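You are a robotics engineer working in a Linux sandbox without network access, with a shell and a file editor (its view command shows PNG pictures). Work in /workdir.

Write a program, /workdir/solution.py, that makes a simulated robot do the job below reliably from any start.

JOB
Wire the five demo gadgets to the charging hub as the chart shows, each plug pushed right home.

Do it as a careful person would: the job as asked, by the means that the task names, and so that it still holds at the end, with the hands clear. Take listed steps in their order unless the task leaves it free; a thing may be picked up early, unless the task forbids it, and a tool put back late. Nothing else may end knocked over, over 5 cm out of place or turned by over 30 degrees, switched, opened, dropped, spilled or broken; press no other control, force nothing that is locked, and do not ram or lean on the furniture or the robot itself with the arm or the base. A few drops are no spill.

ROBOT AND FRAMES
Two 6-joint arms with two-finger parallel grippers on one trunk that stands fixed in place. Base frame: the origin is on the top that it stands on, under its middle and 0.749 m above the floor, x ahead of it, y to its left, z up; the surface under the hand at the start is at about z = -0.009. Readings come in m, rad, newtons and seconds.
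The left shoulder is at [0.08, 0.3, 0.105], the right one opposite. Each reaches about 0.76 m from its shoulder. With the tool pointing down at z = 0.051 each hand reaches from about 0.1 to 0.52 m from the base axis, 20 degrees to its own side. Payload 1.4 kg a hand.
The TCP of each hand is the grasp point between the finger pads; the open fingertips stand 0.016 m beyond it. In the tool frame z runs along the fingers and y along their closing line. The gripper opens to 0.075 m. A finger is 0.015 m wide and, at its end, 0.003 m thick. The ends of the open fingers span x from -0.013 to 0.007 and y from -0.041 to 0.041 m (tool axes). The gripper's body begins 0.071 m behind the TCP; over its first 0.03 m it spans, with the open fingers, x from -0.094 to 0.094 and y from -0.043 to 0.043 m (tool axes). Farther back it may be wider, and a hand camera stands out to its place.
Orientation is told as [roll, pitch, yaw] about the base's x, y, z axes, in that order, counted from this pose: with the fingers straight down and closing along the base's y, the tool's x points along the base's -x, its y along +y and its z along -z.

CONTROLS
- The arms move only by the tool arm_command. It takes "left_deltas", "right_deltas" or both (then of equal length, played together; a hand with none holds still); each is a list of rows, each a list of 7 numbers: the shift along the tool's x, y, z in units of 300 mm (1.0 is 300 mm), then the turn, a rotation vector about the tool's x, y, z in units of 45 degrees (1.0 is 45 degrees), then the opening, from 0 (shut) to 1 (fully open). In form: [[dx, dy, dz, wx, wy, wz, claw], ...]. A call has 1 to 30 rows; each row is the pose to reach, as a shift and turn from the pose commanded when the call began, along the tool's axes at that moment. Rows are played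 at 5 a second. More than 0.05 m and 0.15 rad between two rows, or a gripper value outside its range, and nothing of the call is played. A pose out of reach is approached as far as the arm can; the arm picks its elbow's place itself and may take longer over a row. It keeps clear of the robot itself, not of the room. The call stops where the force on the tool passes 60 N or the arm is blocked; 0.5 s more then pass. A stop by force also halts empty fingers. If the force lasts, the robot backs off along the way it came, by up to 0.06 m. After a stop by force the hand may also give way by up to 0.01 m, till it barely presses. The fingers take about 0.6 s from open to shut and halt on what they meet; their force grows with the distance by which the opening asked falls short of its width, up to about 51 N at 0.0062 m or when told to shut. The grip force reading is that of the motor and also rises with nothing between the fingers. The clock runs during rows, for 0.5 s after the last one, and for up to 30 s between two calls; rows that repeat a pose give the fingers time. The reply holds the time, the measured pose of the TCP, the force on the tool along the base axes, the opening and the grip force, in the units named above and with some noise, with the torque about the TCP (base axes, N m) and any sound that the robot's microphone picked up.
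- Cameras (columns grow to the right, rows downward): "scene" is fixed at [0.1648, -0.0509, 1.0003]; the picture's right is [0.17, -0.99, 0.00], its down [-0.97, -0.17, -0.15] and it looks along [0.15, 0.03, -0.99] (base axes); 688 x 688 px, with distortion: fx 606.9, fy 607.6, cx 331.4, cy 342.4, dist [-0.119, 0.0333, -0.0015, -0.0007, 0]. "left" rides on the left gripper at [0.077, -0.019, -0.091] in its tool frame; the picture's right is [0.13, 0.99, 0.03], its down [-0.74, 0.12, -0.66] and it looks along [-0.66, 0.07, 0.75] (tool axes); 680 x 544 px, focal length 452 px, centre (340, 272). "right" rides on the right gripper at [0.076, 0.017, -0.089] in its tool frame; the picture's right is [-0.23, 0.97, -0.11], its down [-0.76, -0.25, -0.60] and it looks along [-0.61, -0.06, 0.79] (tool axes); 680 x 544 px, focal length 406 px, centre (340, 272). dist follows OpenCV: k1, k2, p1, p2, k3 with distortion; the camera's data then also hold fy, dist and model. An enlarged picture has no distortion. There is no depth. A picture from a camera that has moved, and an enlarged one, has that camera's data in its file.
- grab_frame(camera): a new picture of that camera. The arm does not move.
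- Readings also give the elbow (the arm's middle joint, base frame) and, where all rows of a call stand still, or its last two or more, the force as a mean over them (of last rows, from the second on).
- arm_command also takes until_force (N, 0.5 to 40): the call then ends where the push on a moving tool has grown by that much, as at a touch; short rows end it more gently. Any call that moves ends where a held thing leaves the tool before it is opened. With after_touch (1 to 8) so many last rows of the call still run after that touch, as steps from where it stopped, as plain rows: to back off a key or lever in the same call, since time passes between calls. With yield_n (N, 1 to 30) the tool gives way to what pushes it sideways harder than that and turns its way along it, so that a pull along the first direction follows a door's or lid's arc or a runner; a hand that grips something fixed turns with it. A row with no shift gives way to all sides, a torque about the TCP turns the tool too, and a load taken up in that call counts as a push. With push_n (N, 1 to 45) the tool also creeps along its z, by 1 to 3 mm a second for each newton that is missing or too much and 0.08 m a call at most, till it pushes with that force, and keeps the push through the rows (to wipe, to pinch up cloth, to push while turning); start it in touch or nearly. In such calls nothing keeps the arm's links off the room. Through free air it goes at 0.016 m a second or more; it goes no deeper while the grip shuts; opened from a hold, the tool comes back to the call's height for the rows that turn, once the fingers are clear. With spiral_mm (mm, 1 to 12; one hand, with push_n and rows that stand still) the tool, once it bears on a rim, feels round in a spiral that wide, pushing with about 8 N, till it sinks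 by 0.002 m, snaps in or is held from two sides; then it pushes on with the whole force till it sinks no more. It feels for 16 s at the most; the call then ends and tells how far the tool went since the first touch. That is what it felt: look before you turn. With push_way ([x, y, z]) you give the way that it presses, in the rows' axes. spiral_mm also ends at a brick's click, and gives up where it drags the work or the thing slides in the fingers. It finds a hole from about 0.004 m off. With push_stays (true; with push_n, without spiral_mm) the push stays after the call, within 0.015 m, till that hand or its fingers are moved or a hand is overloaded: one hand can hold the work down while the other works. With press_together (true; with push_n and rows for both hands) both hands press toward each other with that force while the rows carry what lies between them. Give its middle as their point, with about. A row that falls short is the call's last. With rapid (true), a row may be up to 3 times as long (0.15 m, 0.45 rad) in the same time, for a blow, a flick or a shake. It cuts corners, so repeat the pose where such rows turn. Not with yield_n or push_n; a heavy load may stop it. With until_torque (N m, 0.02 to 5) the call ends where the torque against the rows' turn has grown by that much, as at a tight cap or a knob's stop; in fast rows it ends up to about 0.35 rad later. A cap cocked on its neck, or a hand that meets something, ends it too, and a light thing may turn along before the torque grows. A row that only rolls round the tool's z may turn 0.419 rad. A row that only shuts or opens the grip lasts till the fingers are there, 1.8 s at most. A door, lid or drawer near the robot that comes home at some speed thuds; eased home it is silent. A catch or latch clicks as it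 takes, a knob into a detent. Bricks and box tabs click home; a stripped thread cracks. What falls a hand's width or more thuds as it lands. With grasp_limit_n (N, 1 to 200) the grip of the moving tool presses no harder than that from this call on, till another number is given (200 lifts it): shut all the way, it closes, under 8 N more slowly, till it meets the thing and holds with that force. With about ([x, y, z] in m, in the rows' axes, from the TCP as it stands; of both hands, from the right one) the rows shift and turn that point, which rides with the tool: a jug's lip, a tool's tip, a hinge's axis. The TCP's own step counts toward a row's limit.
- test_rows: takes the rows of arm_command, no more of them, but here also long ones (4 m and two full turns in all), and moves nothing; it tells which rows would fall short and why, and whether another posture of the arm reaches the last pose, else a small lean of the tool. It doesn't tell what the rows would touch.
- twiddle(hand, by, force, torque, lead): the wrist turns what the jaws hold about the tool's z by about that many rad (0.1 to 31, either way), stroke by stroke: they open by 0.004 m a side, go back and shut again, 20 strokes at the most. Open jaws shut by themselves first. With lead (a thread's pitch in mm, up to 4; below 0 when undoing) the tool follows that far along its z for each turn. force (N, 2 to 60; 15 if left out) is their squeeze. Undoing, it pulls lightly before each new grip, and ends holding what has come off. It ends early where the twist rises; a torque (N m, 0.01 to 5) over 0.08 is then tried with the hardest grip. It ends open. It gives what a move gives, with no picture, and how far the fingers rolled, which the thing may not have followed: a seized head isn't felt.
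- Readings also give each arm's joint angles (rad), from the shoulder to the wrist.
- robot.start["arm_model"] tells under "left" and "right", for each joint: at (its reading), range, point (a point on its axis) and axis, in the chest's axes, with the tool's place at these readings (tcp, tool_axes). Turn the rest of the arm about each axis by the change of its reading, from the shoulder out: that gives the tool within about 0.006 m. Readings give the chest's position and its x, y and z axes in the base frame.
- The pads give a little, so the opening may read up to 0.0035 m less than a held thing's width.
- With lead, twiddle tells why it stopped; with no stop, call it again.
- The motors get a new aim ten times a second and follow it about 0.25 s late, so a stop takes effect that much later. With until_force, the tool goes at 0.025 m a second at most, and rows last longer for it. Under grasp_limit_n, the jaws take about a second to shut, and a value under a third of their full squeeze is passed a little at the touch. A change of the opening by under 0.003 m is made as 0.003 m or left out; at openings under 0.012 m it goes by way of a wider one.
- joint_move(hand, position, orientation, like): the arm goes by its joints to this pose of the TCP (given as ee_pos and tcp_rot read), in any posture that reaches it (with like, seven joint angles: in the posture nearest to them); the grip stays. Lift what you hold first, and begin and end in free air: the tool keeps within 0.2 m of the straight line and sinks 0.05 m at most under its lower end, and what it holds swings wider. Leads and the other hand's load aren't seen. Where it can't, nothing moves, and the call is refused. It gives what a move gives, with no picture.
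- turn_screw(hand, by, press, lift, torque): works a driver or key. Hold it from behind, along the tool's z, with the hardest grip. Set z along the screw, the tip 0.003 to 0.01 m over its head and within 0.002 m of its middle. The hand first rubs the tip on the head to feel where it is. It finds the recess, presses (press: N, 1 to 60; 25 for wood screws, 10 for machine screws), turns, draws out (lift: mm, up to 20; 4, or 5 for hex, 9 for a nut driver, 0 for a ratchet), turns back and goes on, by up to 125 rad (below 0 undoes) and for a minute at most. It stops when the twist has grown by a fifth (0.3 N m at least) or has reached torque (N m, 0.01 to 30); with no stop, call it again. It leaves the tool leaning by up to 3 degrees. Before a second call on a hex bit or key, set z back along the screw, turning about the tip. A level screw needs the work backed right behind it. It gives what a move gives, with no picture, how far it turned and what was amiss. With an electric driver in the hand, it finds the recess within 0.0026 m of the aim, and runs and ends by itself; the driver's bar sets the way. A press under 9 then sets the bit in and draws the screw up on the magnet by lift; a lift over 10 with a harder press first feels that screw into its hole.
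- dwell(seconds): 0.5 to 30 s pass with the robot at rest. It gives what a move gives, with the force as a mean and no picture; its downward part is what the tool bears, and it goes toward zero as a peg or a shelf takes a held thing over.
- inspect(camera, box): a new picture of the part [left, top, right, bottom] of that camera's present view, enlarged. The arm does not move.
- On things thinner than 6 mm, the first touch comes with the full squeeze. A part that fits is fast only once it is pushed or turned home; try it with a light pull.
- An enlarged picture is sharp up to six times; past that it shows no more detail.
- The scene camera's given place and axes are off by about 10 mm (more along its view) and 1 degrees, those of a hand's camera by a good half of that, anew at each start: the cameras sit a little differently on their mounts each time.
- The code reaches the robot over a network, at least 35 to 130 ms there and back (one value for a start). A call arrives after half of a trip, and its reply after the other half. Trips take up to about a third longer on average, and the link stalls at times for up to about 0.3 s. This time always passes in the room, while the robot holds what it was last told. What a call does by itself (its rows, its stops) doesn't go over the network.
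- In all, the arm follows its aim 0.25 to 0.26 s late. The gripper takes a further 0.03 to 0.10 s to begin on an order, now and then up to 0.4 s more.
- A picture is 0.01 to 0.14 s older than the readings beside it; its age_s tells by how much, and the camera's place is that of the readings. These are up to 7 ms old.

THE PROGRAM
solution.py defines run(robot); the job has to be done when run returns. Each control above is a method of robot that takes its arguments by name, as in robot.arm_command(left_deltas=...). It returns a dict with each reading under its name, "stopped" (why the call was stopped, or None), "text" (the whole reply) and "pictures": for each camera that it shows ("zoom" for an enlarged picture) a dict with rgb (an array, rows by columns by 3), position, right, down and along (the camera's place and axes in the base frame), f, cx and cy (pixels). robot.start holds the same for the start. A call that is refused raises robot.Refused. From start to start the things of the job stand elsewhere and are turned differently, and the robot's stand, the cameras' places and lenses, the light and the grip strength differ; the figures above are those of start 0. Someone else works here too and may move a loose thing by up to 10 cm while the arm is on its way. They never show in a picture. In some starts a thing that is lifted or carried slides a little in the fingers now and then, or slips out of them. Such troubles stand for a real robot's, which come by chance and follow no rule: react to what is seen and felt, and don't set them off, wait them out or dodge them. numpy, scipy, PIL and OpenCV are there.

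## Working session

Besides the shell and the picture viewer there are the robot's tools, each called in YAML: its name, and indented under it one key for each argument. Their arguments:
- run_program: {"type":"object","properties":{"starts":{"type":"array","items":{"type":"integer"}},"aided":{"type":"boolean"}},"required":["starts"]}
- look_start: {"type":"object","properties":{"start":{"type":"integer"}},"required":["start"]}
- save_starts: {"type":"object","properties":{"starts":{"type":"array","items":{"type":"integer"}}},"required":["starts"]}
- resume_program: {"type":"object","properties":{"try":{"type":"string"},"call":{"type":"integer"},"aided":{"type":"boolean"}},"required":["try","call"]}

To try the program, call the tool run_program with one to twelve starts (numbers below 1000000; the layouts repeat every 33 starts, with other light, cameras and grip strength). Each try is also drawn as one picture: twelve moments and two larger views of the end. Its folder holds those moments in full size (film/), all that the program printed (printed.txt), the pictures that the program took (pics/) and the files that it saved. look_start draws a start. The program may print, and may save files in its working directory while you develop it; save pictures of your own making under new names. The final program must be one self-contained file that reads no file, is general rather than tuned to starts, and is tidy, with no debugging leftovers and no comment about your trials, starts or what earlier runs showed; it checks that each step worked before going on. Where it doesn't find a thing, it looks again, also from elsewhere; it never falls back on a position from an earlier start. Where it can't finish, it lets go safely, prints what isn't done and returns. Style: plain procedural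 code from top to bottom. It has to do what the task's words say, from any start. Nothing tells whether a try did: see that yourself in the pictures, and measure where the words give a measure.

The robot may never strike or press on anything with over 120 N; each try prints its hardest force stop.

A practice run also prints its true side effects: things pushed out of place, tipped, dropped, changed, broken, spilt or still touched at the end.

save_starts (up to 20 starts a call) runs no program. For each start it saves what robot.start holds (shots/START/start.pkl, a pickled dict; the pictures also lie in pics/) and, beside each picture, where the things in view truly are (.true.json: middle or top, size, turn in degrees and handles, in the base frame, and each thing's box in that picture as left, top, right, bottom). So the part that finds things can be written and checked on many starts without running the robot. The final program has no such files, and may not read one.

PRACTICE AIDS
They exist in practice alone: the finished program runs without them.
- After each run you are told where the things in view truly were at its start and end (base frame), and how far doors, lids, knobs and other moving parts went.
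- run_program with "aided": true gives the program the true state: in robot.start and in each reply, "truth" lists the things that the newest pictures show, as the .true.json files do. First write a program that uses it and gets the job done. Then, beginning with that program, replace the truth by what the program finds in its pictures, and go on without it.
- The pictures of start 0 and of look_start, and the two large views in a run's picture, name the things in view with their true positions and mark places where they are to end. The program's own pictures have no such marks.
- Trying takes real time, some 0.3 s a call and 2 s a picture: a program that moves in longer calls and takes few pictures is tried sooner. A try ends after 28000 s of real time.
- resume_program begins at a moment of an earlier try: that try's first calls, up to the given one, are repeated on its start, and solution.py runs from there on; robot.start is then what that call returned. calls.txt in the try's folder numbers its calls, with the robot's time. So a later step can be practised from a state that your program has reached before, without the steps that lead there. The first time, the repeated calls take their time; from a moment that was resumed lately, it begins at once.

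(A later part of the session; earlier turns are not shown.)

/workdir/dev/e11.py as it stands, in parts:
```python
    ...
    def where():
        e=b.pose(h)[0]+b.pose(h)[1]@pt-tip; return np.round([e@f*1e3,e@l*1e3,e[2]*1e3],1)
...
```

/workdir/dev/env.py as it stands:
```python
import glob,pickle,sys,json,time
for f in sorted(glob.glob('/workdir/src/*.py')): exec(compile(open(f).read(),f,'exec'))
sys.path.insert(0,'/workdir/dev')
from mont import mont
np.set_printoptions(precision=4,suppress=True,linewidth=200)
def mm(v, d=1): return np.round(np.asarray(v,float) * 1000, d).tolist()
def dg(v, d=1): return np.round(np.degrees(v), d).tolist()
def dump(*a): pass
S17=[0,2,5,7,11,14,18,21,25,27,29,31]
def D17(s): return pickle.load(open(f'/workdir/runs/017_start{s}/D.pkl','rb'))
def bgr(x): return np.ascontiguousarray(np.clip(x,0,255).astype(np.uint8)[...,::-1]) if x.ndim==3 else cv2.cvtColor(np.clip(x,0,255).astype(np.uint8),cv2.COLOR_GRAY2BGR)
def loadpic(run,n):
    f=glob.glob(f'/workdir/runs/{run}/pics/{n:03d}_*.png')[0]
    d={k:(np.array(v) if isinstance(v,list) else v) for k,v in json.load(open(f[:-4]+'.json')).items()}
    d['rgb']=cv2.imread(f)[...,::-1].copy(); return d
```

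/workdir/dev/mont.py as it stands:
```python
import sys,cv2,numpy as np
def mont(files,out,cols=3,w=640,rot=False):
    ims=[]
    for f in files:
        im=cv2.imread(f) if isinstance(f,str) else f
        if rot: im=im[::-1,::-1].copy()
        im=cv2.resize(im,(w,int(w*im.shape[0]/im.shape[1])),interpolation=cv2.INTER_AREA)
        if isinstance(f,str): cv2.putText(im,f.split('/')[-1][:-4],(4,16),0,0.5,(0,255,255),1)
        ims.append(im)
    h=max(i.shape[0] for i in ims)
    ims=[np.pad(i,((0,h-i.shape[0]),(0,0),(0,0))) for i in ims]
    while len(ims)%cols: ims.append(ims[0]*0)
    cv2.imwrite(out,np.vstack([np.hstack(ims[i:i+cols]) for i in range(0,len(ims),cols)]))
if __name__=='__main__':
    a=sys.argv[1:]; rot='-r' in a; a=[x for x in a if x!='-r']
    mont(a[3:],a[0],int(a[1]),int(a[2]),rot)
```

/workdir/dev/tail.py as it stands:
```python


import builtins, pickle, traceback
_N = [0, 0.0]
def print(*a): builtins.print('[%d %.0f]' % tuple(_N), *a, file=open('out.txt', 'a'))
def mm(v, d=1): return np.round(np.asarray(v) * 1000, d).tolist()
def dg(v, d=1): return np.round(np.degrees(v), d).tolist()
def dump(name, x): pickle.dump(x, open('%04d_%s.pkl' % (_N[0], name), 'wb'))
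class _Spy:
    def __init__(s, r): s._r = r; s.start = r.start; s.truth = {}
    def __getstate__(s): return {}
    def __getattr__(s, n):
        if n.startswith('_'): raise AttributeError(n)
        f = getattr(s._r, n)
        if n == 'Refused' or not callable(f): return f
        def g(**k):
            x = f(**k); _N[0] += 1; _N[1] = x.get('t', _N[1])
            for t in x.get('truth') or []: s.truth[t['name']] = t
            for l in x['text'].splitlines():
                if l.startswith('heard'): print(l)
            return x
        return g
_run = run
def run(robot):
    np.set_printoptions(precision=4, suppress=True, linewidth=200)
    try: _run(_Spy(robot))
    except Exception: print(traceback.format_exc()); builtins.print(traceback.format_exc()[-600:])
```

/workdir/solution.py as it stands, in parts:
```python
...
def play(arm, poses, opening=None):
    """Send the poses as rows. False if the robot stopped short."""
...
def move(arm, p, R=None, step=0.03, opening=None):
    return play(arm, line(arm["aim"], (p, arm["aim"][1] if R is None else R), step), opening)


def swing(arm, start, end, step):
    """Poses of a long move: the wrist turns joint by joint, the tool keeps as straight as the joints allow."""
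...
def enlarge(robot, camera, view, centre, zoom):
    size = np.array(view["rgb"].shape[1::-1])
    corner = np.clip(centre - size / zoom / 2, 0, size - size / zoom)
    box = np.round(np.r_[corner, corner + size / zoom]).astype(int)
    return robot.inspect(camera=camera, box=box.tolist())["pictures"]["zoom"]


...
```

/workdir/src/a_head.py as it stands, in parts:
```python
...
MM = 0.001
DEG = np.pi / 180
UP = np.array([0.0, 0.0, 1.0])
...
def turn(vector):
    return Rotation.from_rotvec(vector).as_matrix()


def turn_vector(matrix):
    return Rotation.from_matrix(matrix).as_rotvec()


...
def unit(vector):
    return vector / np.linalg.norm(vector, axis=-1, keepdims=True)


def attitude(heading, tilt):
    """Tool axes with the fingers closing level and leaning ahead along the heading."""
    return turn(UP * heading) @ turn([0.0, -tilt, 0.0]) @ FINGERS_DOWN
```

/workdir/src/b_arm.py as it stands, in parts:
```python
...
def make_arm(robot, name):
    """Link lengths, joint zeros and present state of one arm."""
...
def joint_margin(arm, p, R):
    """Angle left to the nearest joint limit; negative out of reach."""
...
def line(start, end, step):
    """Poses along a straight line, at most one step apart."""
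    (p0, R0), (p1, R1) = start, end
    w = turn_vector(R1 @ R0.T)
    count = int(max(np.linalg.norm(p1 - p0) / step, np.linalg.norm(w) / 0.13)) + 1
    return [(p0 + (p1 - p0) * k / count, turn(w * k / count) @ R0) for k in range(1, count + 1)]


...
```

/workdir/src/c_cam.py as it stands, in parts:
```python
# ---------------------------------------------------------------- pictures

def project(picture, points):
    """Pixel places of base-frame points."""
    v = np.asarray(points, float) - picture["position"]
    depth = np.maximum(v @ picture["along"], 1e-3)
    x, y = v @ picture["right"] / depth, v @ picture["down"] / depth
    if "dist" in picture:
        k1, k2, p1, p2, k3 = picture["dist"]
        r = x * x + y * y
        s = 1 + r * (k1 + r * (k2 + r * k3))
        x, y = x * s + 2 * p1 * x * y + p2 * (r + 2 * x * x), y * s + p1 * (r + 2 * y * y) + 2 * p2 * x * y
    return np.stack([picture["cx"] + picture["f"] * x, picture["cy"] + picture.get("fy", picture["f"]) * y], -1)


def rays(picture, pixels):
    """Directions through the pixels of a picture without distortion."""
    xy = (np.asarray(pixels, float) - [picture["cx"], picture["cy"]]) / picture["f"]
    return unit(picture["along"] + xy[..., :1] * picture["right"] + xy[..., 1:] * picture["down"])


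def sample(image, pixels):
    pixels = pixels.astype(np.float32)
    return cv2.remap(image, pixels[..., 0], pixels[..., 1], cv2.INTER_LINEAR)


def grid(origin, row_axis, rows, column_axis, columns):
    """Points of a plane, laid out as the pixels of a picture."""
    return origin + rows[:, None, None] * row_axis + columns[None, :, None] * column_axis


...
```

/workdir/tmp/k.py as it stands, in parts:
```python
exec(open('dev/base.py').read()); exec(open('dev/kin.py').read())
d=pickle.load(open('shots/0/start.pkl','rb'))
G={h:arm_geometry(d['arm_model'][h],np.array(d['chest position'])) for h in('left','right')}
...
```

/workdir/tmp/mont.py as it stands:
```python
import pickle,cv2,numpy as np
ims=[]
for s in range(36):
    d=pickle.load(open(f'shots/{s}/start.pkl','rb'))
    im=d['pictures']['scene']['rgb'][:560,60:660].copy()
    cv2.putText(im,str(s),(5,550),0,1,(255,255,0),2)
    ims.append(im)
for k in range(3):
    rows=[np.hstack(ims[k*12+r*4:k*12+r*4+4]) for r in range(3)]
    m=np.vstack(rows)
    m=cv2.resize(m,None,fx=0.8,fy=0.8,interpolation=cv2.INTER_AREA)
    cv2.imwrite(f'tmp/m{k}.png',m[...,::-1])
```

View /workdir/tmp/a.png

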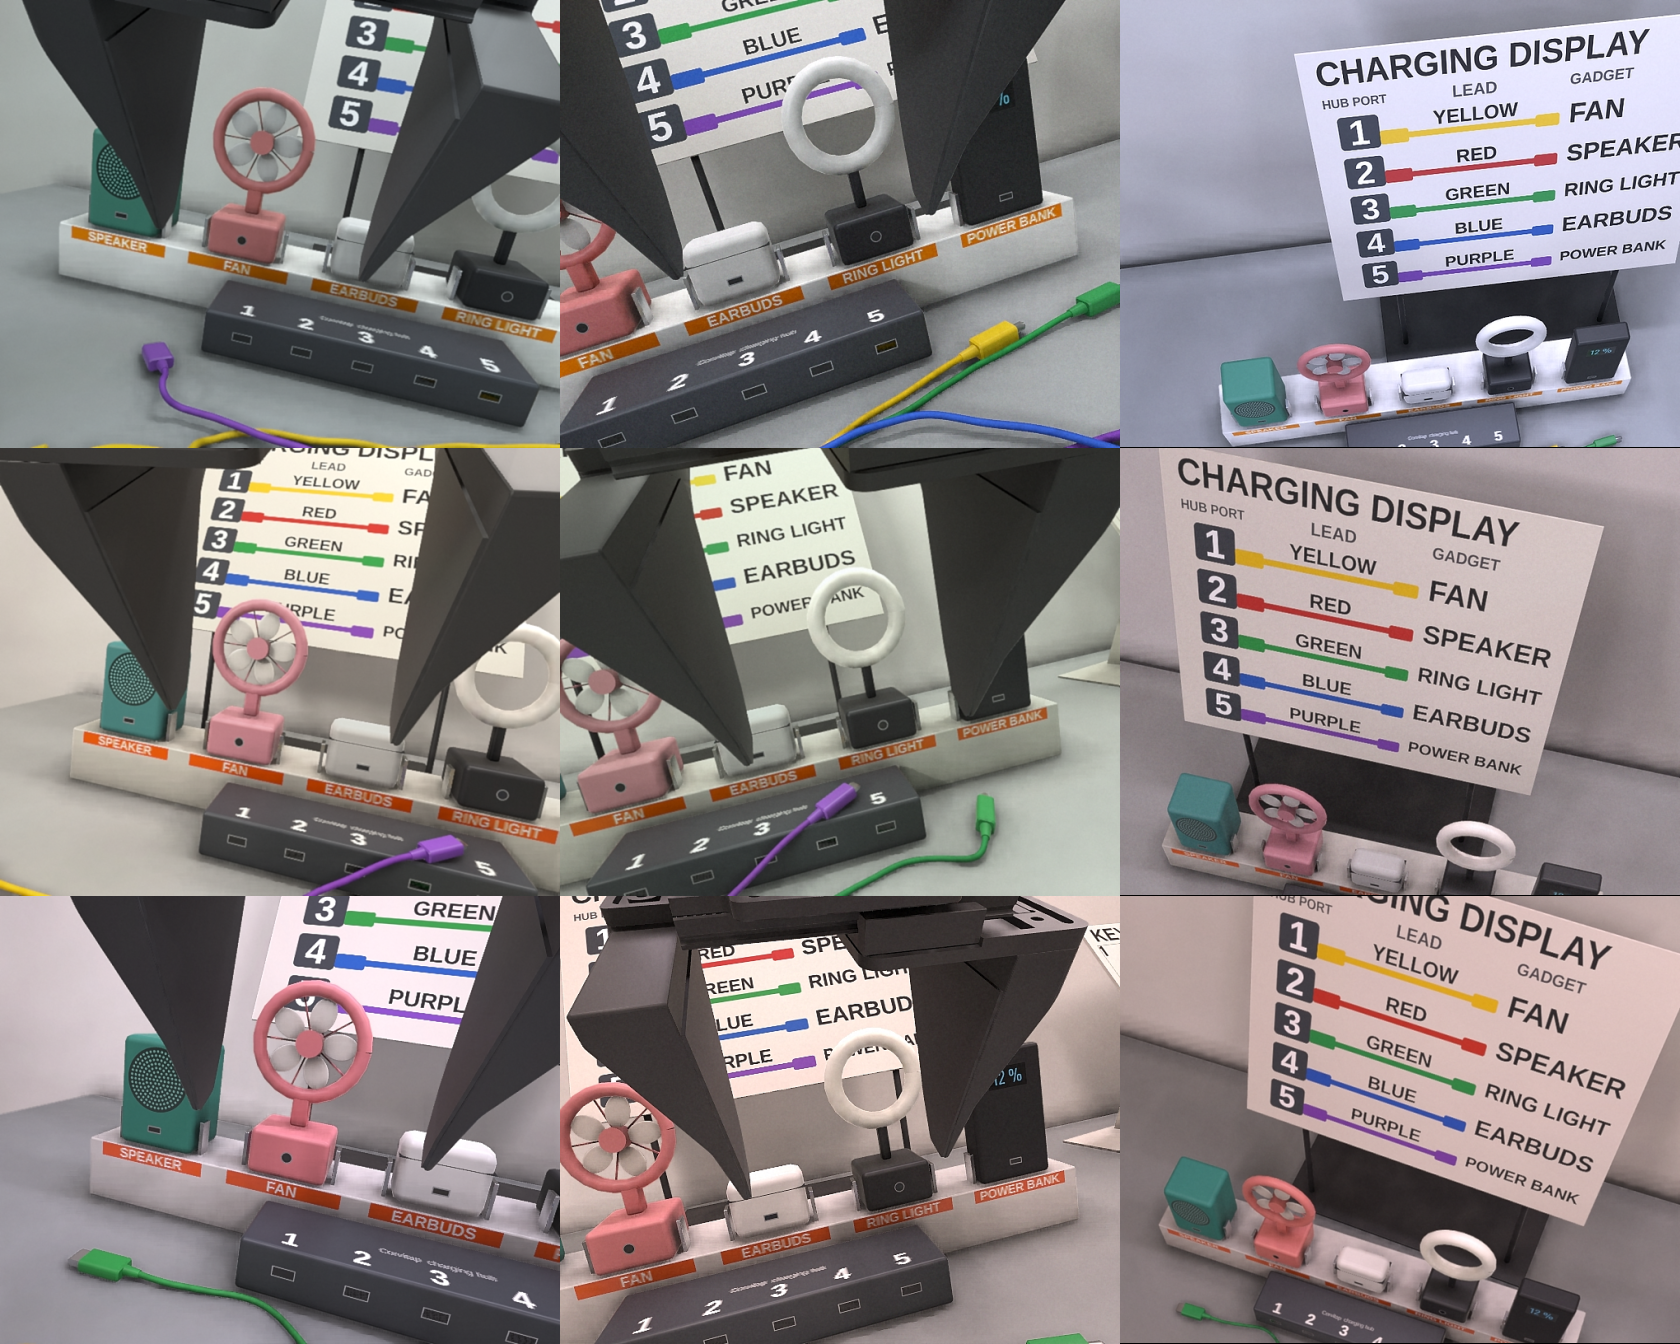

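```bash
cd /workdir && python3 - <<'EOF'
exec(open('/workdir/dev/env.py').read())
L=pickle.load(open('runs/005_start0/log.pkl','rb'))
pics=[list(x['pictures'].values())[0] for t,c,x in L]
def gridlines(im,rows,cols,st=20):
    im=bgr(im)
    for v in range(-600,600,st):
        i=np.argmin(abs(rows*1000-v))
        if abs(rows[i]*1000-v)<.3: im[i,::3]=(0,255,255); cv2.putText(im,str(v),(0,int(i)-2),0,0.4,(0,0,255),1)
        j=np.argmin(abs(cols*1000-v))
        if abs(cols[j]*1000-v)<.3: im[::3,j]=(0,255,255); cv2.putText(im,str(v),(int(j)+1,10),0,0.35,(0,0,255),1)
    return im
s=pickle.load(open('shots/0/start.pkl','rb'))
class Rb: start=s
a=make_arm(Rb,'left'); c=s['pictures']['left']; C=a['R'].T@np.column_stack([c['right'],c['down'],c['along']]); t=a['R'].T@(c['position']-a['p'])
R=np.column_stack([pics[0][k] for k in('right','down','along')])@C.T; p=pics[0]['position']-R@t; print(p,R)
rows=np.arange(-0.20,0.04,0.0004); cols=np.arange(0.12,-0.14,-0.0004)
ims=[gridlines(sample(pics[1]['rgb'],project(pics[1],grid(p,R[:,2],rows,R[:,0],cols)))*1.6,rows,cols)]
ims.append(gridlines(sample(pics[6]['rgb'],project(pics[6],grid(p,R[:,2],rows,R[:,0],cols)))*1.6,rows,cols))
R2=attitude(0,35*DEG)
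ims.append(gridlines(sample(pics[8]['rgb'],project(pics[8],grid(p,R2[:,2],rows,R2[:,0],cols)))*1.6,rows,cols))
mont(ims,'tmp/a.png',3,600)
EOF
```

```text
[0.2496 0.0724 0.0503] [[-0.9999  0.0016  0.0102]
 [ 0.0015  1.      0.0034]
 [-0.0103  0.0034 -0.9999]]
```

View /workdir/tmp/a.png

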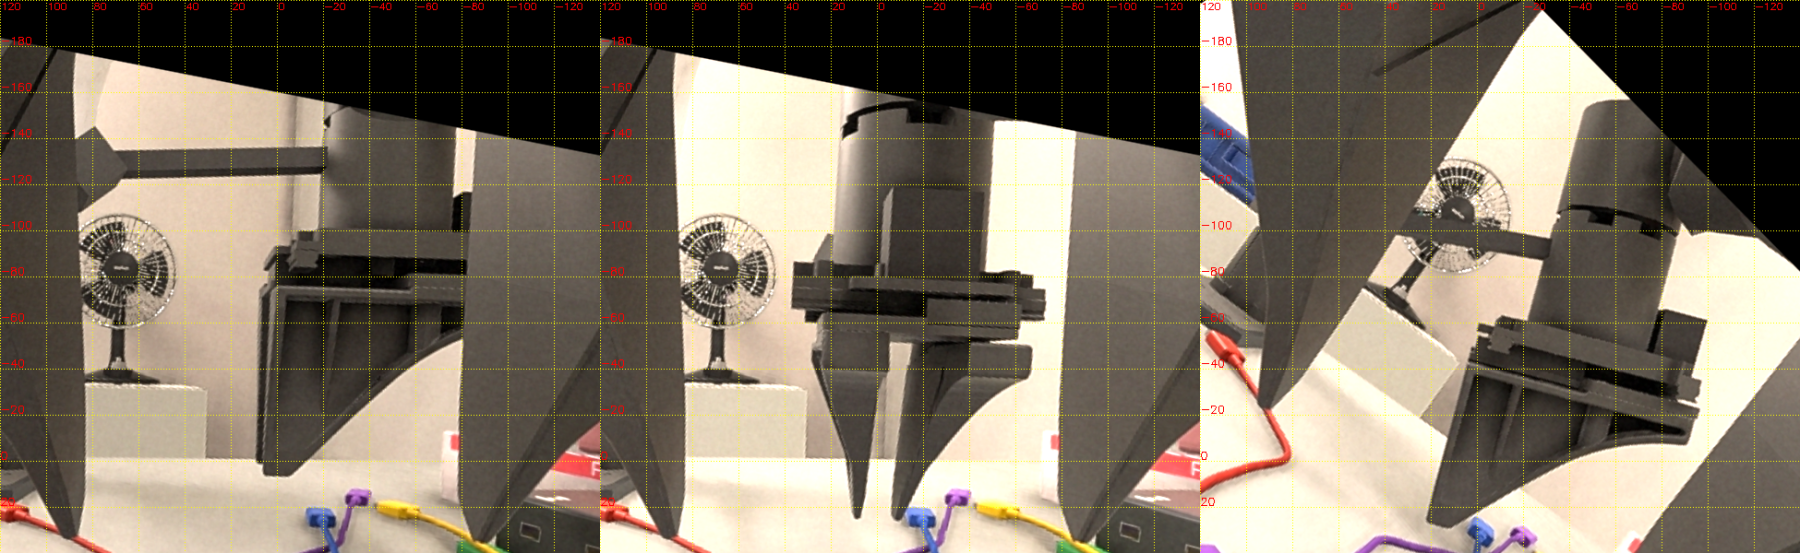

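```bash
cd /workdir && cat > src/e_rig.py <<'EOF'
def camera_axes(picture):
    return np.column_stack([picture["right"], picture["down"], picture["along"]])


def turned(picture, rotation, pivot):
    """The picture with its camera turned about a point."""
    result = dict(picture, position=pivot + rotation @ (picture["position"] - pivot))
    result["right"], result["down"], result["along"] = (rotation @ camera_axes(picture)).T
    return result


def gripper_mask(picture, p, R, gap):
    """Where the hand's own fingers and body fill its camera's picture."""
    mask = np.zeros(picture["rgb"].shape[:2], np.uint8)
    parts = [[(x, y, z) for x in (-100, 10) for y in (-70, 70) for z in (-54, -120)]]
    for side in (-1, 1):
        sections = [[(x, side * (gap / MM / 2 + y), z) for x in (front, 9) for y in (-5, thick)]
                    for z, front, thick in ((19, -9, 6), (-20, -47, 18), (-50, -96, 38), (-68, -96, 38))]
        parts += [a + b for a, b in zip(sections, sections[1:])]
    for part in parts:
        pixels = project(picture, p + MM * np.array(part) @ R.T)
        cv2.fillConvexPoly(mask, cv2.convexHull(np.clip(pixels, -2e4, 2e4).astype(np.int32)), 1)
    return mask


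def lean_of_hand(picture, p, R, gap, rig):
    """Turn from the hand's attitude as read to its true one, from the rig's level and upright edges."""
    ends = cv2.createLineSegmentDetector().detect(cv2.cvtColor(picture["rgb"], cv2.COLOR_RGB2GRAY))[0]
    ends = np.zeros((0, 2, 2)) if ends is None else ends.reshape(-1, 2, 2)
    length = np.linalg.norm(ends[:, 0] - ends[:, 1], axis=1)
    column, row = np.clip(ends.mean(1).astype(int), 0, np.array(picture["rgb"].shape[1::-1]) - 1).T
    use = (length > 14) & (gripper_mask(picture, p, R, gap)[row, column] == 0)
    ends, length = ends[use], length[use]
    a, b = rays(picture, ends[:, 0]), rays(picture, ends[:, 1])
    normal, middle = unit(np.cross(a, b)), unit(a + b)
    eye, way = (picture["position"] - rig["origin"]) @ rig["axes"], middle @ rig["axes"]
    hit = eye + way * (0.06 - eye[0]) / np.maximum(way[:, :1], 0.01)
    allowed = np.column_stack([(hit[:, 2] < 0.045) & (np.abs(hit[:, 1]) < 0.27)] * 2 + [hit[:, 2] > 0.0])
    spread = np.hypot(0.15 * DEG, 1.6 / length ** 1.5)[:, None]
    foreshortening = np.sqrt(np.maximum(1 - way ** 2, 0.1))

    def misfit(w, slack):
        angles = np.abs(normal @ turn(w).T @ rig["axes"]) / foreshortening
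        errors = np.where(allowed, angles / np.hypot(spread, slack), 99).min(1)
        return np.r_[np.sqrt(length / 30) * errors / np.sqrt(1 + errors ** 2 / 3), w / (3 * DEG)]

    w = np.zeros(3)
    for slack in np.array([3, 1.5, 0.7, 0.3, 0]) * DEG:
        w = optimize.least_squares(misfit, w, args=(slack,), x_scale=DEG).x
    rig["dbg"] = ends, misfit(w, 0)[:-3] / np.sqrt(length / 30)  # DEV
    return turn(w)


EOF
python3 - <<'EOF'
exec(open('/workdir/dev/env.py').read())
ims=[]
for s in S17:
    D=D17(s)
    if not D['hub']: continue
    c,hd=D['hub'][:2]; Z=turn(UP*hd); rig={'origin':np.r_[c,-0.004]-Z[:,0]*0.012,'axes':Z}
    o=[]
    for n in('left','right'):
        pic,p,R,t=D['survey',n]
        E=lean_of_hand(pic,p,R,0.075,rig); o.append(dg(turn_vector(E)@Z))
        if s in(5,25,31):
            im=bgr(pic['rgb']); m=gripper_mask(pic,p,R,0.075); cv2.drawContours(im,cv2.findContours(m,1,2)[0],-1,(0,255,255),1)
            for e,r in zip(*rig['dbg']): cv2.line(im,*e.astype(int).tolist(),(0,255,0) if r<1.2 else (0,0,255),1)
            ims.append(im)
    print(s,o)
mont(ims,'tmp/a.png',3,560,True)
EOF
```

```text
0 [[1.3, 0.6, 3.0], [-3.1, 1.4, 2.3]]
2 [[1.0, 0.7, 1.4], [-1.1, 0.5, -0.5]]
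5 [[2.3, -0.8, -1.7], [4.9, -2.0, -0.4]]
7 [[1.3, -0.1, 2.3], [-2.0, 2.7, 0.8]]
11 [[-1.6, 0.2, 2.9], [0.7, -2.9, 0.2]]
14 [[-0.8, -2.0, 0.9], [-0.6, -1.9, 2.9]]
18 [[-4.2, -0.8, 3.4], [-0.7, -1.9, 1.6]]
21 [[-5.8, 0.4, 2.1], [-4.2, 4.1, 5.5]]
25 [[-2.8, -4.7, 0.3], [-0.5, -1.3, -1.9]]
27 [[2.3, -0.4, 0.1], [-1.5, -1.2, 1.4]]
29 [[-2.4, 0.0, 3.2], [-1.2, 3.1, 1.5]]
31 [[2.6, -1.0, -0.7], [0.4, -2.3, 1.4]]
```

View /workdir/tmp/a.png

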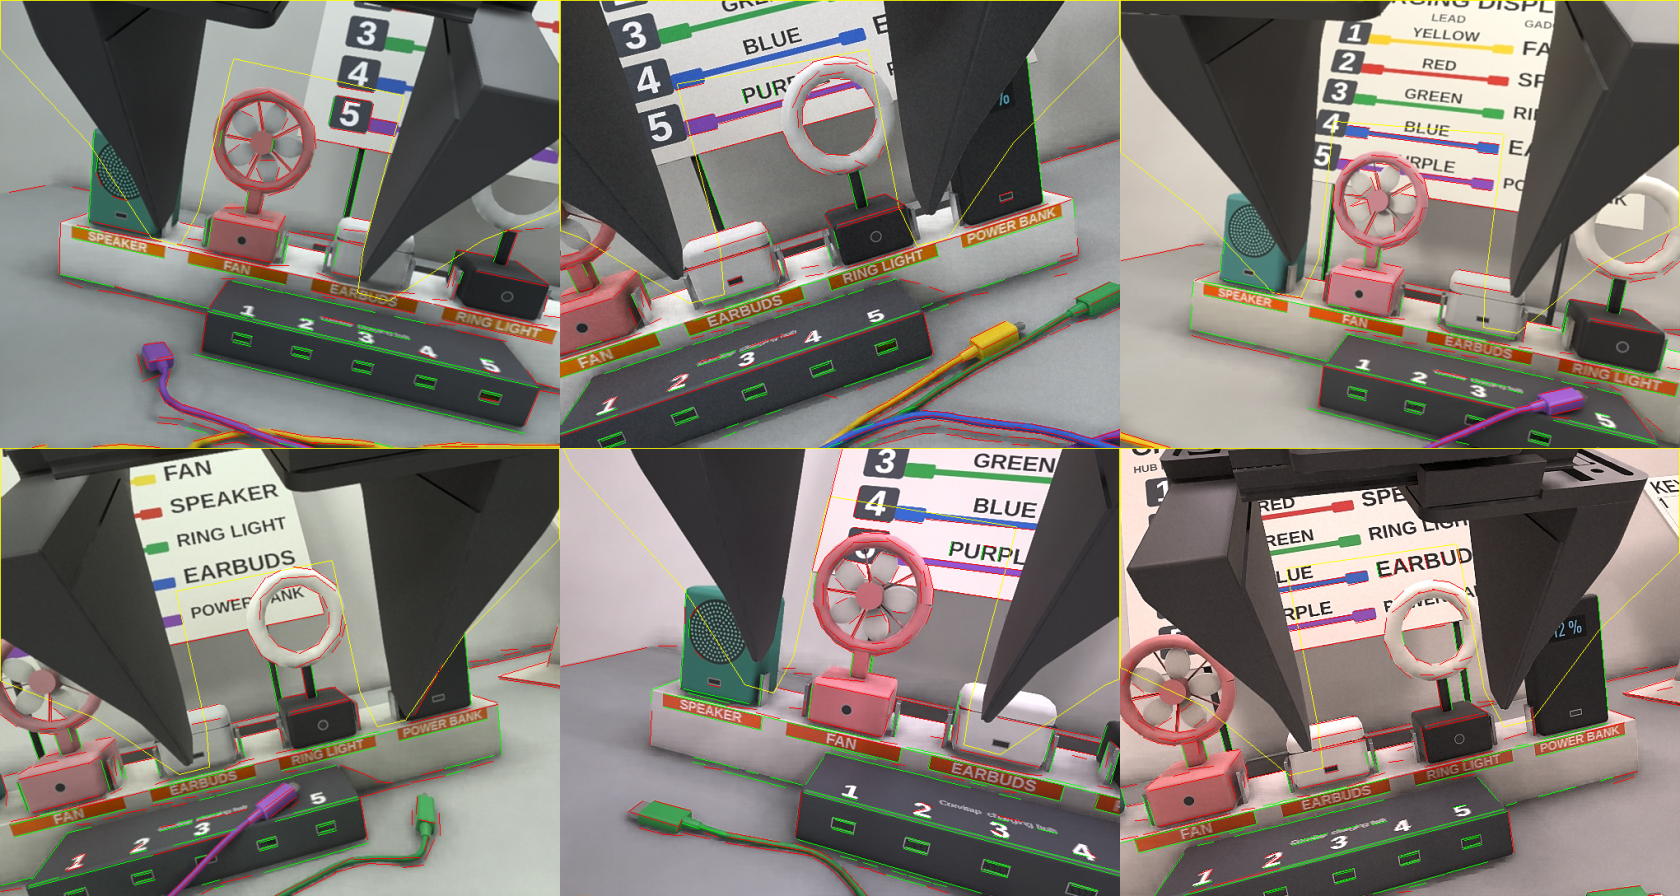

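```bash
cd /workdir && cat >> dev/env.py <<'EOF'
def gridlines(im,rows,cols,st=20):
    im=bgr(im); tol=abs(rows[1]-rows[0])*600
    for v in range(-600,600,st):
        i=np.argmin(abs(rows*1000-v))
        if abs(rows[i]*1000-v)<tol: im[i,::4]=(0,255,255); cv2.putText(im,str(v),(0,int(i)-2),0,0.4,(0,0,255),1)
        j=np.argmin(abs(cols*1000-v))
        if abs(cols[j]*1000-v)<tol: im[::4,j]=(0,255,255); cv2.putText(im,str(v),(int(j)+1,10),0,0.35,(0,0,255),1)
    return im
EOF
python3 - <<'EOF'
exec(open('/workdir/dev/env.py').read())
ims=[]
for s,n in ((31,'left'),(31,'right'),(5,'right')):
    D=D17(s)
    c,hd=D['hub'][:2]; Z=turn(UP*hd); rig={'origin':np.r_[c,-0.004]-Z[:,0]*0.012,'axes':Z}
    pic,p,R,t=D['survey',n]
    pic=turned(pic,lean_of_hand(pic,p,R,0.075,rig),p)
    rows=np.arange(0.19,-0.06,-0.0005); cols=np.arange(0.30,-0.30,-0.0005)
    ims.append(gridlines(sample(pic['rgb'],project(pic,grid(rig['origin']+Z[:,0]*0.065,UP,rows,Z[:,1],cols)))*1.1,rows,cols))
mont(ims,'tmp/a.png',1,1200)
EOF
```

```text
(no output)
```

View /workdir/tmp/a.png

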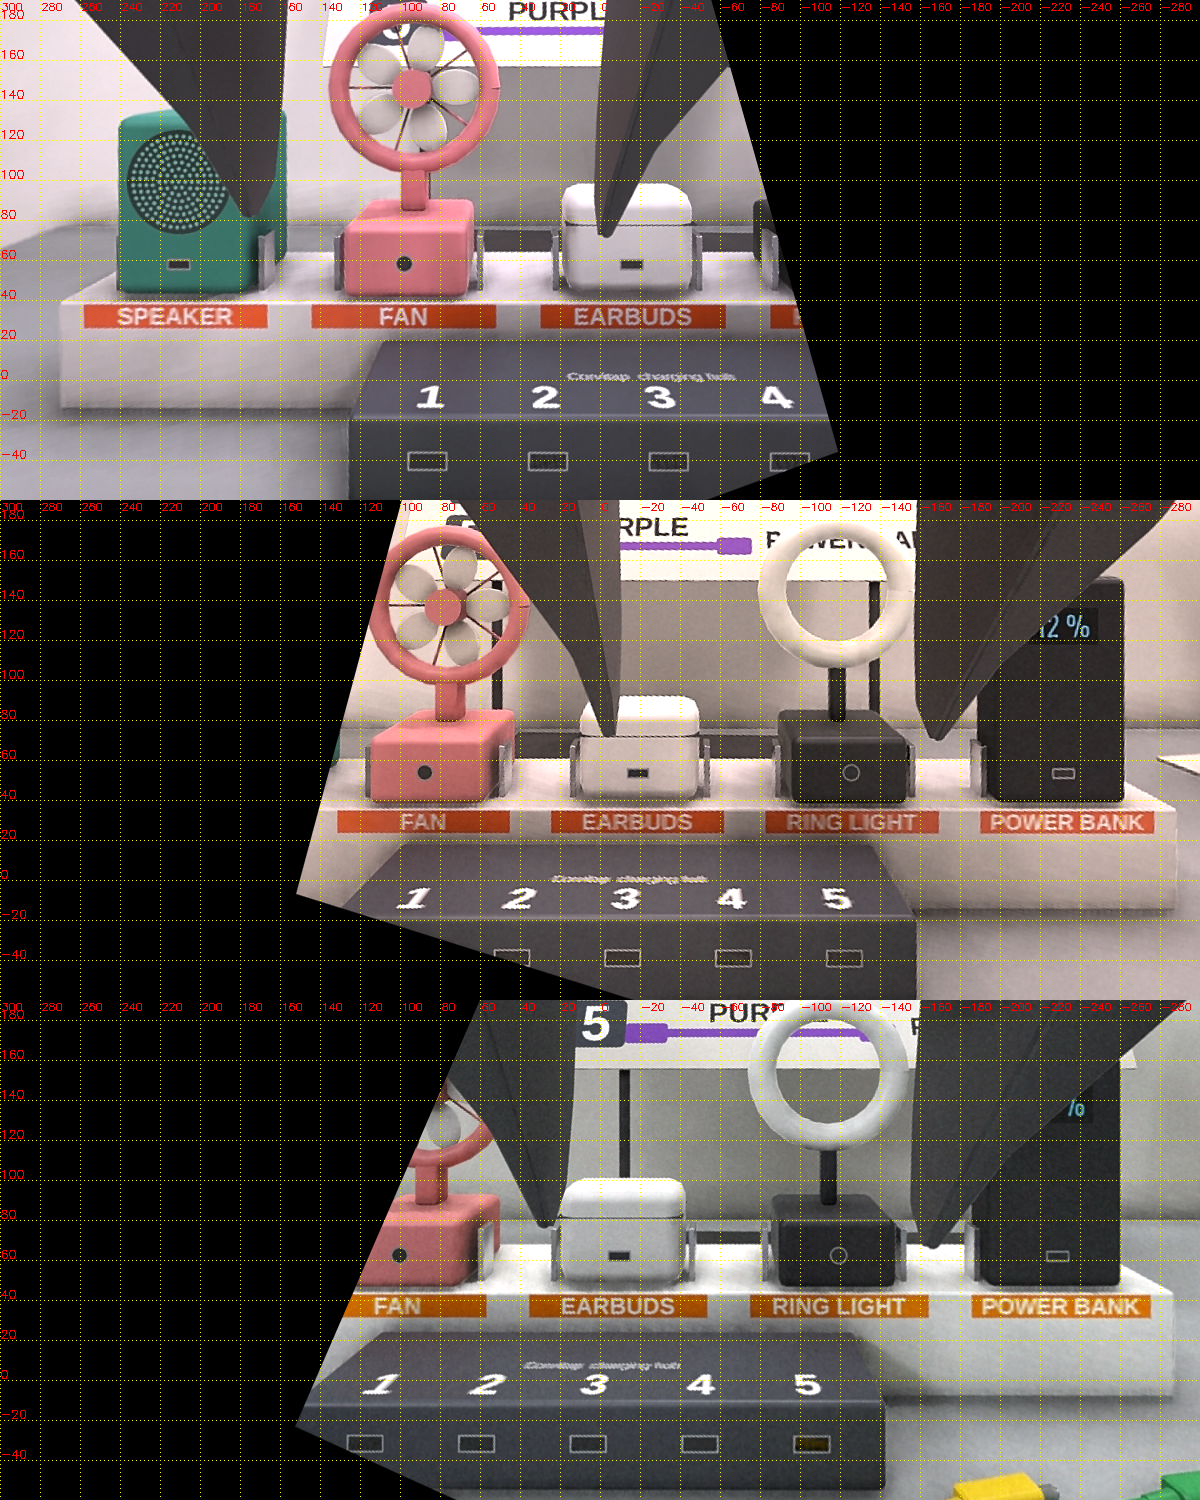

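```bash
cd /workdir && cat > dev/e14.py <<'EOF'
def run(robot):
    L,Rr=A=[make_arm(robot,n) for n in('left','right')]; D={}
    def go(a,p,R): play(a,swing(a,a['aim'],(np.array(p),R),0.045))
    def pic(a): return robot.grab_frame(camera=a['name'])['pictures'][a['name']]
    for a in A: move(a,a['p']+[-0.01,0,0.08]); move(a,np.array([0.25,0.3*a['side'],0.18]))
    c=np.array([0.352,-0.018,0.0]); hd=-0.015; Z=turn(UP*hd); rig={'origin':c,'axes':Z}
    # side views of the right gripper
    go(L,[0.25,0.05,0.19],attitude(-90*DEG,45*DEG)); go(Rr,[0.25,-0.22,0.10],attitude(0,0)); move(Rr,Rr['aim'][0],opening=0.012)
    v=pic(L); D['side']=v,enlarge(robot,'left',v,project(v,Rr['p']+[0,0,0.06]),2.2),Rr['p'],Rr['R'],pic(Rr)
    go(Rr,[0.25,-0.22,0.04],attitude(0,0)); v=pic(L); D['side2']=v,v,Rr['p'],Rr['R'],pic(Rr)
    go(L,[0.25,0.22,0.15],attitude(0,35*DEG)); move(L,L['aim'][0],opening=0.012)
    for a,v,name in ((Rr,-0.21,'bank'),(Rr,-0.105,'ring'),(L,0.21,'speaker'),(L,0.105,'fan')):
        for tilt in (54,48,43,38):
            R=attitude(hd,tilt*DEG); corner=np.array([0.006,0,0.016])
            P=c+Z@[0.0,v,0.068]
            go(a,P-R@corner,R); p=pic(a); E=lean_of_hand(p,a['p'],a['R'],a['gap'],rig)
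            D[name,tilt]=p,a['p'],a['R'],E
            T=[]
            for k in range(25):
                P=P+Z[:,0]*(0.015 if k==0 else 0.004)
                move(a,P-R@corner,R,step=0.003)
                x=(a['p']+a['R']@corner-c)@Z; T.append(x[0])
                if k>2 and T[-1]-T[-3]<0.0045 or abs(a['force'][0])>12: break
            print(name,tilt,'lean',dg(turn_vector(E)),'true tilt',dg(np.arcsin((E@a['R'])[:,2]@Z[:,0])),'cmd',mm((P-c)@Z),'at',mm(x),mm(T[-5:]),a['force'])
            pic(a)
            move(a,c+Z@[-0.01,v,0.068]-R@corner,R)
        if name=='ring': go(a,[0.2,-0.4,0.15],attitude(0,0.2))
    pickle.dump(D,open('D.pkl','wb'))
EOF
cat src/*.py dev/e14.py dev/tail.py > solution.py
```

```text
(no output)
```

run_program:
  starts: [18]
  aided: true

```text
start 18: the program ran to its end; ended at 249 s after 267 calls; force stops 0; side effects: none; picture: runs/018_start18/film.png
truly, at the start (base frame, m): yellow lead middle [0.318, 0.07, 0.002]; yellow large plug middle [0.286, 0.239, 0.004], turned 11.0 degrees; yellow round plug middle [0.343, -0.099, 0.005], turned -177.0 degrees; red lead middle [0.166, 0.014, 0.002]; red large plug middle [0.129, 0.179, 0.004], turned 0.0 degrees; red small plug middle [0.154, -0.142, 0.004], turned 148.0 degrees; green lead middle [0.31, -0.095, 0.004]; green large plug middle [0.364, 0.061, 0.005], turned -1.0 degrees; green round plug middle [0.289, -0.243, 0.005], turned -135.0 degrees; blue lead middle [0.365, -0.156, 0.002]; blue large plug middle [0.352, 0.015, 0.004], turned -2.0 degrees; blue small plug middle [0.392, -0.324, 0.004], turned -170.0 degrees; purple lead middle [0.202, 0.076, 0.002]; purple large plug middle [0.248, 0.234, 0.004], turned -13.0 degrees; purple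 small plug middle [0.249, -0.064, 0.004], turned -130.0 degrees; camera module middle [0.365, -0.43, 0.015], turned -93.0 degrees
truly, at the end (base frame, m): yellow lead middle [0.318, 0.07, 0.002]; yellow large plug middle [0.286, 0.239, 0.004], turned 11.0 degrees; yellow round plug middle [0.343, -0.099, 0.005], turned -177.0 degrees; red lead middle [0.166, 0.014, 0.002]; red large plug middle [0.129, 0.179, 0.004], turned 0.0 degrees; red small plug middle [0.154, -0.142, 0.004], turned 148.0 degrees; green lead middle [0.318, -0.097, 0.004]; green large plug middle [0.364, 0.064, 0.004], turned 0.0 degrees; green round plug middle [0.297, -0.254, 0.005], turned -146.0 degrees; blue lead middle [0.365, -0.156, 0.002]; blue large plug middle [0.352, 0.015, 0.004], turned -2.0 degrees; blue small plug middle [0.392, -0.324, 0.004], turned -170.0 degrees; purple lead middle [0.202, 0.076, 0.002]; purple large plug middle [0.248, 0.234, 0.004], turned -13.0 degrees; purple small plug middle [0.249, -0.064, 0.004], turned -130.0 degrees; front cover middle [0.261, -0.436, 0.009], turned -70.0 degrees
```

```bash
cd /workdir && cat runs/018*/out.txt; python3 - <<'EOF'
exec(open('/workdir/dev/env.py').read())
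D=pickle.load(open('runs/018_start18/D.pkl','rb')); ims=[]
for k,rows in(('side',np.arange(-0.17,0.04,0.0003)),('side2',np.arange(-0.31,0.04,0.0005))):
    v,z,p,R,o=D[k]; print(mm(R.T@(o['position']-p)),R.T@o['along'])
    st=rows[1]-rows[0]; cols=np.arange(430,-430,-1)*st
    ims.append(gridlines(sample(z['rgb'],project(z,grid(p,R[:,2],rows,R[:,0],cols)))*1.4,rows,cols))
mont(ims,'tmp/a.png',2,860)
EOF
```

```text
[31 32] bank 54 lean [-0.5, -0.0, -6.3] true tilt 52.8 cmd [67.0, -210.0, 68.0] at [62.1, -210.6, 35.1] [50.5, 54.7, 57.7, 62.0, 62.1] [-9.7 -0.4  3.7]
[48 48] bank 48 lean [-0.8, -2.1, -4.4] true tilt 49.1 cmd [63.0, -210.0, 68.0] at [56.0, -211.5, 34.6] [45.6, 49.9, 54.6, 56.4, 56.0] [-15.4  -0.1   3.3]
[62 60] bank 43 lean [-0.5, -0.8, 1.9] true tilt 43.2 cmd [51.0, -210.0, 68.0] at [46.1, -211.5, 35.7] [34.5, 38.2, 42.5, 46.3, 46.1] [-9.7 -0.6  1.7]
[74 71] bank 38 lean [1.4, -5.8, -5.5] true tilt 42.1 cmd [43.0, -210.0, 68.0] at [34.5, -211.1, 36.3] [26.6, 30.9, 34.9, 36.0, 34.5] [-11.9  -0.3   2.3]
[93 89] ring 54 lean [-0.7, -1.0, -3.7] true tilt 54.3 cmd [71.0, -105.0, 68.0] at [66.1, -107.3, 36.5] [55.6, 59.5, 63.8, 66.0, 66.1] [-6.7 -1.8  2.5]
[112 106] ring 48 lean [-0.6, -1.0, 1.8] true tilt 48.3 cmd [71.0, -105.0, 68.0] at [65.0, -107.3, 37.5] [56.3, 59.9, 63.6, 64.9, 65.0] [-8.  -0.8  3.6]
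[131 124] ring 43 lean [-0.6, -1.2, 2.0] true tilt 42.8 cmd [71.0, -105.0, 68.0] at [64.1, -107.4, 37.2] [55.5, 59.2, 63.6, 64.0, 64.1] [-6.4 -1.1  3.4]
[148 139] ring 38 lean [-0.6, -1.1, 2.2] true tilt 38.7 cmd [63.0, -105.0, 68.0] at [60.0, -107.0, 38.6] [47.7, 51.4, 56.3, 60.2, 60.0] [-5.6 -1.4  1.2]
[172 163] speaker 54 lean [-2.9, -0.6, -2.0] true tilt 53.8 cmd [87.0, 210.0, 68.0] at [81.5, 210.1, 15.3] [72.8, 76.5, 80.7, 81.5, 81.5] [-13.5   3.1   8.4]
[194 184] speaker 48 lean [-2.6, 0.1, -6.2] true tilt 46.5 cmd [83.0, 210.0, 68.0] at [79.3, 210.8, 15.6] [69.5, 72.7, 77.3, 79.4, 79.3] [-8.3  2.1  4.4]
[215 204] speaker 43 lean [-3.5, -2.3, -12.5] true tilt 43.1 cmd [79.0, 210.0, 68.0] at [75.9, 211.0, 16.1] [65.3, 68.1, 72.9, 76.4, 75.9] [-11.6   2.    3.9]
[233 221] speaker 38 lean [-3.3, -1.7, -9.5] true tilt 38.2 cmd [67.0, 210.0, 68.0] at [63.7, 211.2, 15.2] [53.1, 57.6, 61.1, 64.8, 63.7] [-8.4  1.3  2.1]
[241 228] fan 54 lean [-4.2, -1.8, 2.5] true tilt 55.4 cmd [27.0, 105.0, 68.0] at [21.7, 106.9, 15.5] [18.3, 21.8, 21.8, 21.7] [-10.6   3.3   4.4]
[249 235] fan 48 lean [-4.1, -1.8, 2.2] true tilt 48.5 cmd [27.0, 105.0, 68.0] at [18.9, 107.5, 16.0] [17.5, 18.7, 18.9, 18.9] [-11.    3.7   6.5]
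[257 241] fan 43 lean [-4.0, -2.0, 2.5] true tilt 43.1 cmd [27.0, 105.0, 68.0] at [16.8, 107.2, 16.4] [16.7, 16.8, 16.7, 16.8] [-9.8  2.9  5.5]
[265 248] fan 38 lean [-3.9, -1.8, 2.3] true tilt 37.5 cmd [27.0, 105.0, 68.0] at [15.0, 106.7, 16.5] [15.2, 15.3, 15.0, 15.0] [-8.9  2.6  4.5]
[83.9, 11.8, -93.0] [-0.6621 -0.0926  0.7437]
[84.0, 11.9, -93.1] [-0.6628 -0.0922  0.743 ]
```

View /workdir/tmp/a.png

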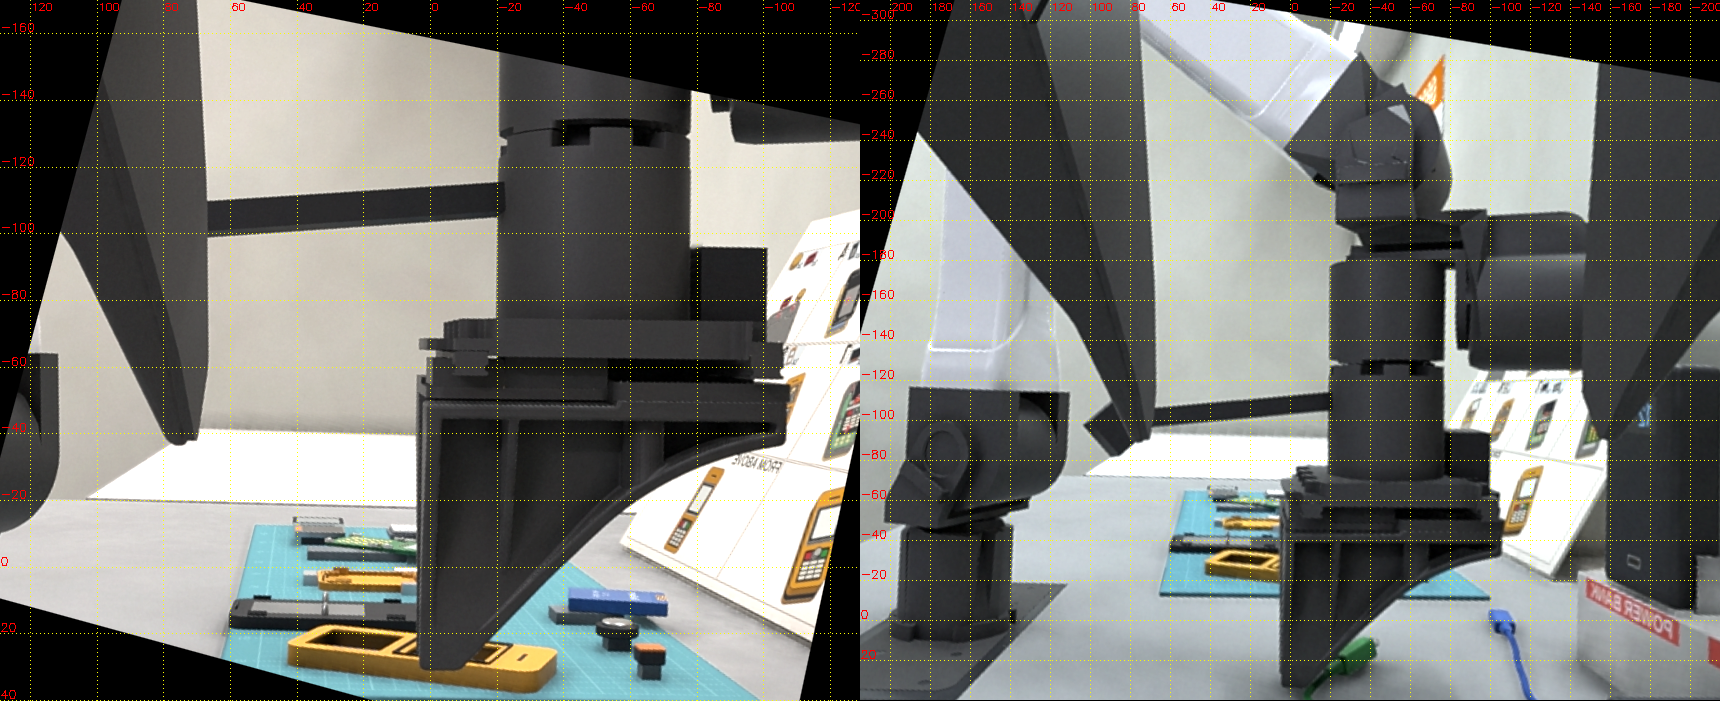

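```bash
cd /workdir && python3 - <<'EOF'
exec(open('/workdir/dev/env.py').read())
P=[]
for i in range(33):
    s=pickle.load(open(f'shots/{i}/start.pkl','rb')); P.append(np.r_[s['left_ee_pos'],s['left_tcp_rot'],s['right_ee_pos'],s['right_tcp_rot']])
P=np.array(P); print(P.min(0)); print(P.max(0)); print([(i,P[i,[0,1,2,6,7,8]]) for i in range(33) if abs(P[i]-P[0]).max()>0.02])
class Rb: start=s
a=make_arm(Rb,'left')
for x in (0.40,0.37,0.34,0.30,0.25): print(x,[[round(joint_margin(a,np.array([x,0.296,z]),attitude(0,t*DEG)),2).item() for z in (0.12,0.15,0.18,0.21)] for t in (0,10,20)])
EOF
```

```text
[ 0.2977  0.2207  0.1099 -0.04   -0.023  -0.009   0.3033 -0.2969  0.1195 -0.013  -0.005  -0.014 ]
[ 0.3987  0.2964  0.1358  0.      0.031   0.004   0.3988 -0.2249  0.1311  0.01    0.039   0.017 ]
[(2, array([ 0.3965,  0.2952,  0.1251,  0.3869, -0.2249,  0.1311])), (3, array([ 0.397 ,  0.2947,  0.1312,  0.3049, -0.2961,  0.1259])), (4, array([ 0.3975,  0.2954,  0.1099,  0.3053, -0.2969,  0.1257])), (5, array([ 0.3971,  0.2961,  0.1252,  0.307 , -0.296 ,  0.1294])), (6, array([ 0.3978,  0.2956,  0.1222,  0.3033, -0.2963,  0.1274])), (8, array([ 0.388 ,  0.2212,  0.1229,  0.3977, -0.2957,  0.1203])), (11, array([ 0.3968,  0.2954,  0.1299,  0.3053, -0.2961,  0.1257])), (12, array([ 0.3039,  0.2964,  0.1358,  0.3963, -0.296 ,  0.1201])), (13, array([ 0.3047,  0.2958,  0.1307,  0.3947, -0.2959,  0.1227])), (14, array([ 0.304 ,  0.2964,  0.1355,  0.3981, -0.2961,  0.1269])), (15, array([ 0.3982,  0.2955,  0.1115,  0.3059, -0.2964,  0.1253])), (17, array([ 0.3977,  0.2957,  0.1204,  0.3057, -0.2966,  0.1253])), (18, array([ 0.3983,  0.296 ,  0.1256,  0.3055, -0.2968,  0.1251])), (20, array([ 0.3936,  0.2893,  0.1339,  0.3968, -0.2959,  0.1205])), (21, array([ 0.3939,  0.2953,  0.1255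,  0.3975, -0.2962,  0.13  ])), (22, array([ 0.3968,  0.2954,  0.1252,  0.3061, -0.2965,  0.1253])), (23, array([ 0.3053,  0.296 ,  0.1213,  0.3976, -0.2959,  0.12  ])), (24, array([ 0.3964,  0.2958,  0.1288,  0.3035, -0.2959,  0.127 ])), (26, array([ 0.397 ,  0.2954,  0.1152,  0.3976, -0.2969,  0.127 ])), (27, array([ 0.3873,  0.2207,  0.1222,  0.3971, -0.2959,  0.1202])), (29, array([ 0.3961,  0.2957,  0.1199,  0.3063, -0.2966,  0.1252])), (30, array([ 0.3948,  0.2955,  0.1206,  0.3058, -0.2967,  0.1251])), (32, array([ 0.2977,  0.2442,  0.1347,  0.3977, -0.2958,  0.1263]))]
0.4 [[0.14, 0.01, -0.13, -0.31], [0.36, 0.24, 0.11, -0.03], [0.58, 0.46, 0.34, 0.21]]
0.37 [[0.19, 0.07, -0.06, -0.21], [0.39, 0.27, 0.14, 0.01], [0.59, 0.47, 0.35, 0.22]]
0.34 [[0.22, 0.1, -0.03, -0.16], [0.4, 0.28, 0.16, 0.03], [0.58, 0.46, 0.34, 0.22]]
0.3 [[0.24, 0.12, -0.0, -0.13], [0.39, 0.27, 0.15, 0.03], [0.55, 0.43, 0.31, 0.2]]
0.25 [[0.23, 0.11, -0.01, -0.13], [0.35, 0.23, 0.12, 0.0], [0.47, 0.36, 0.25, 0.14]]
```

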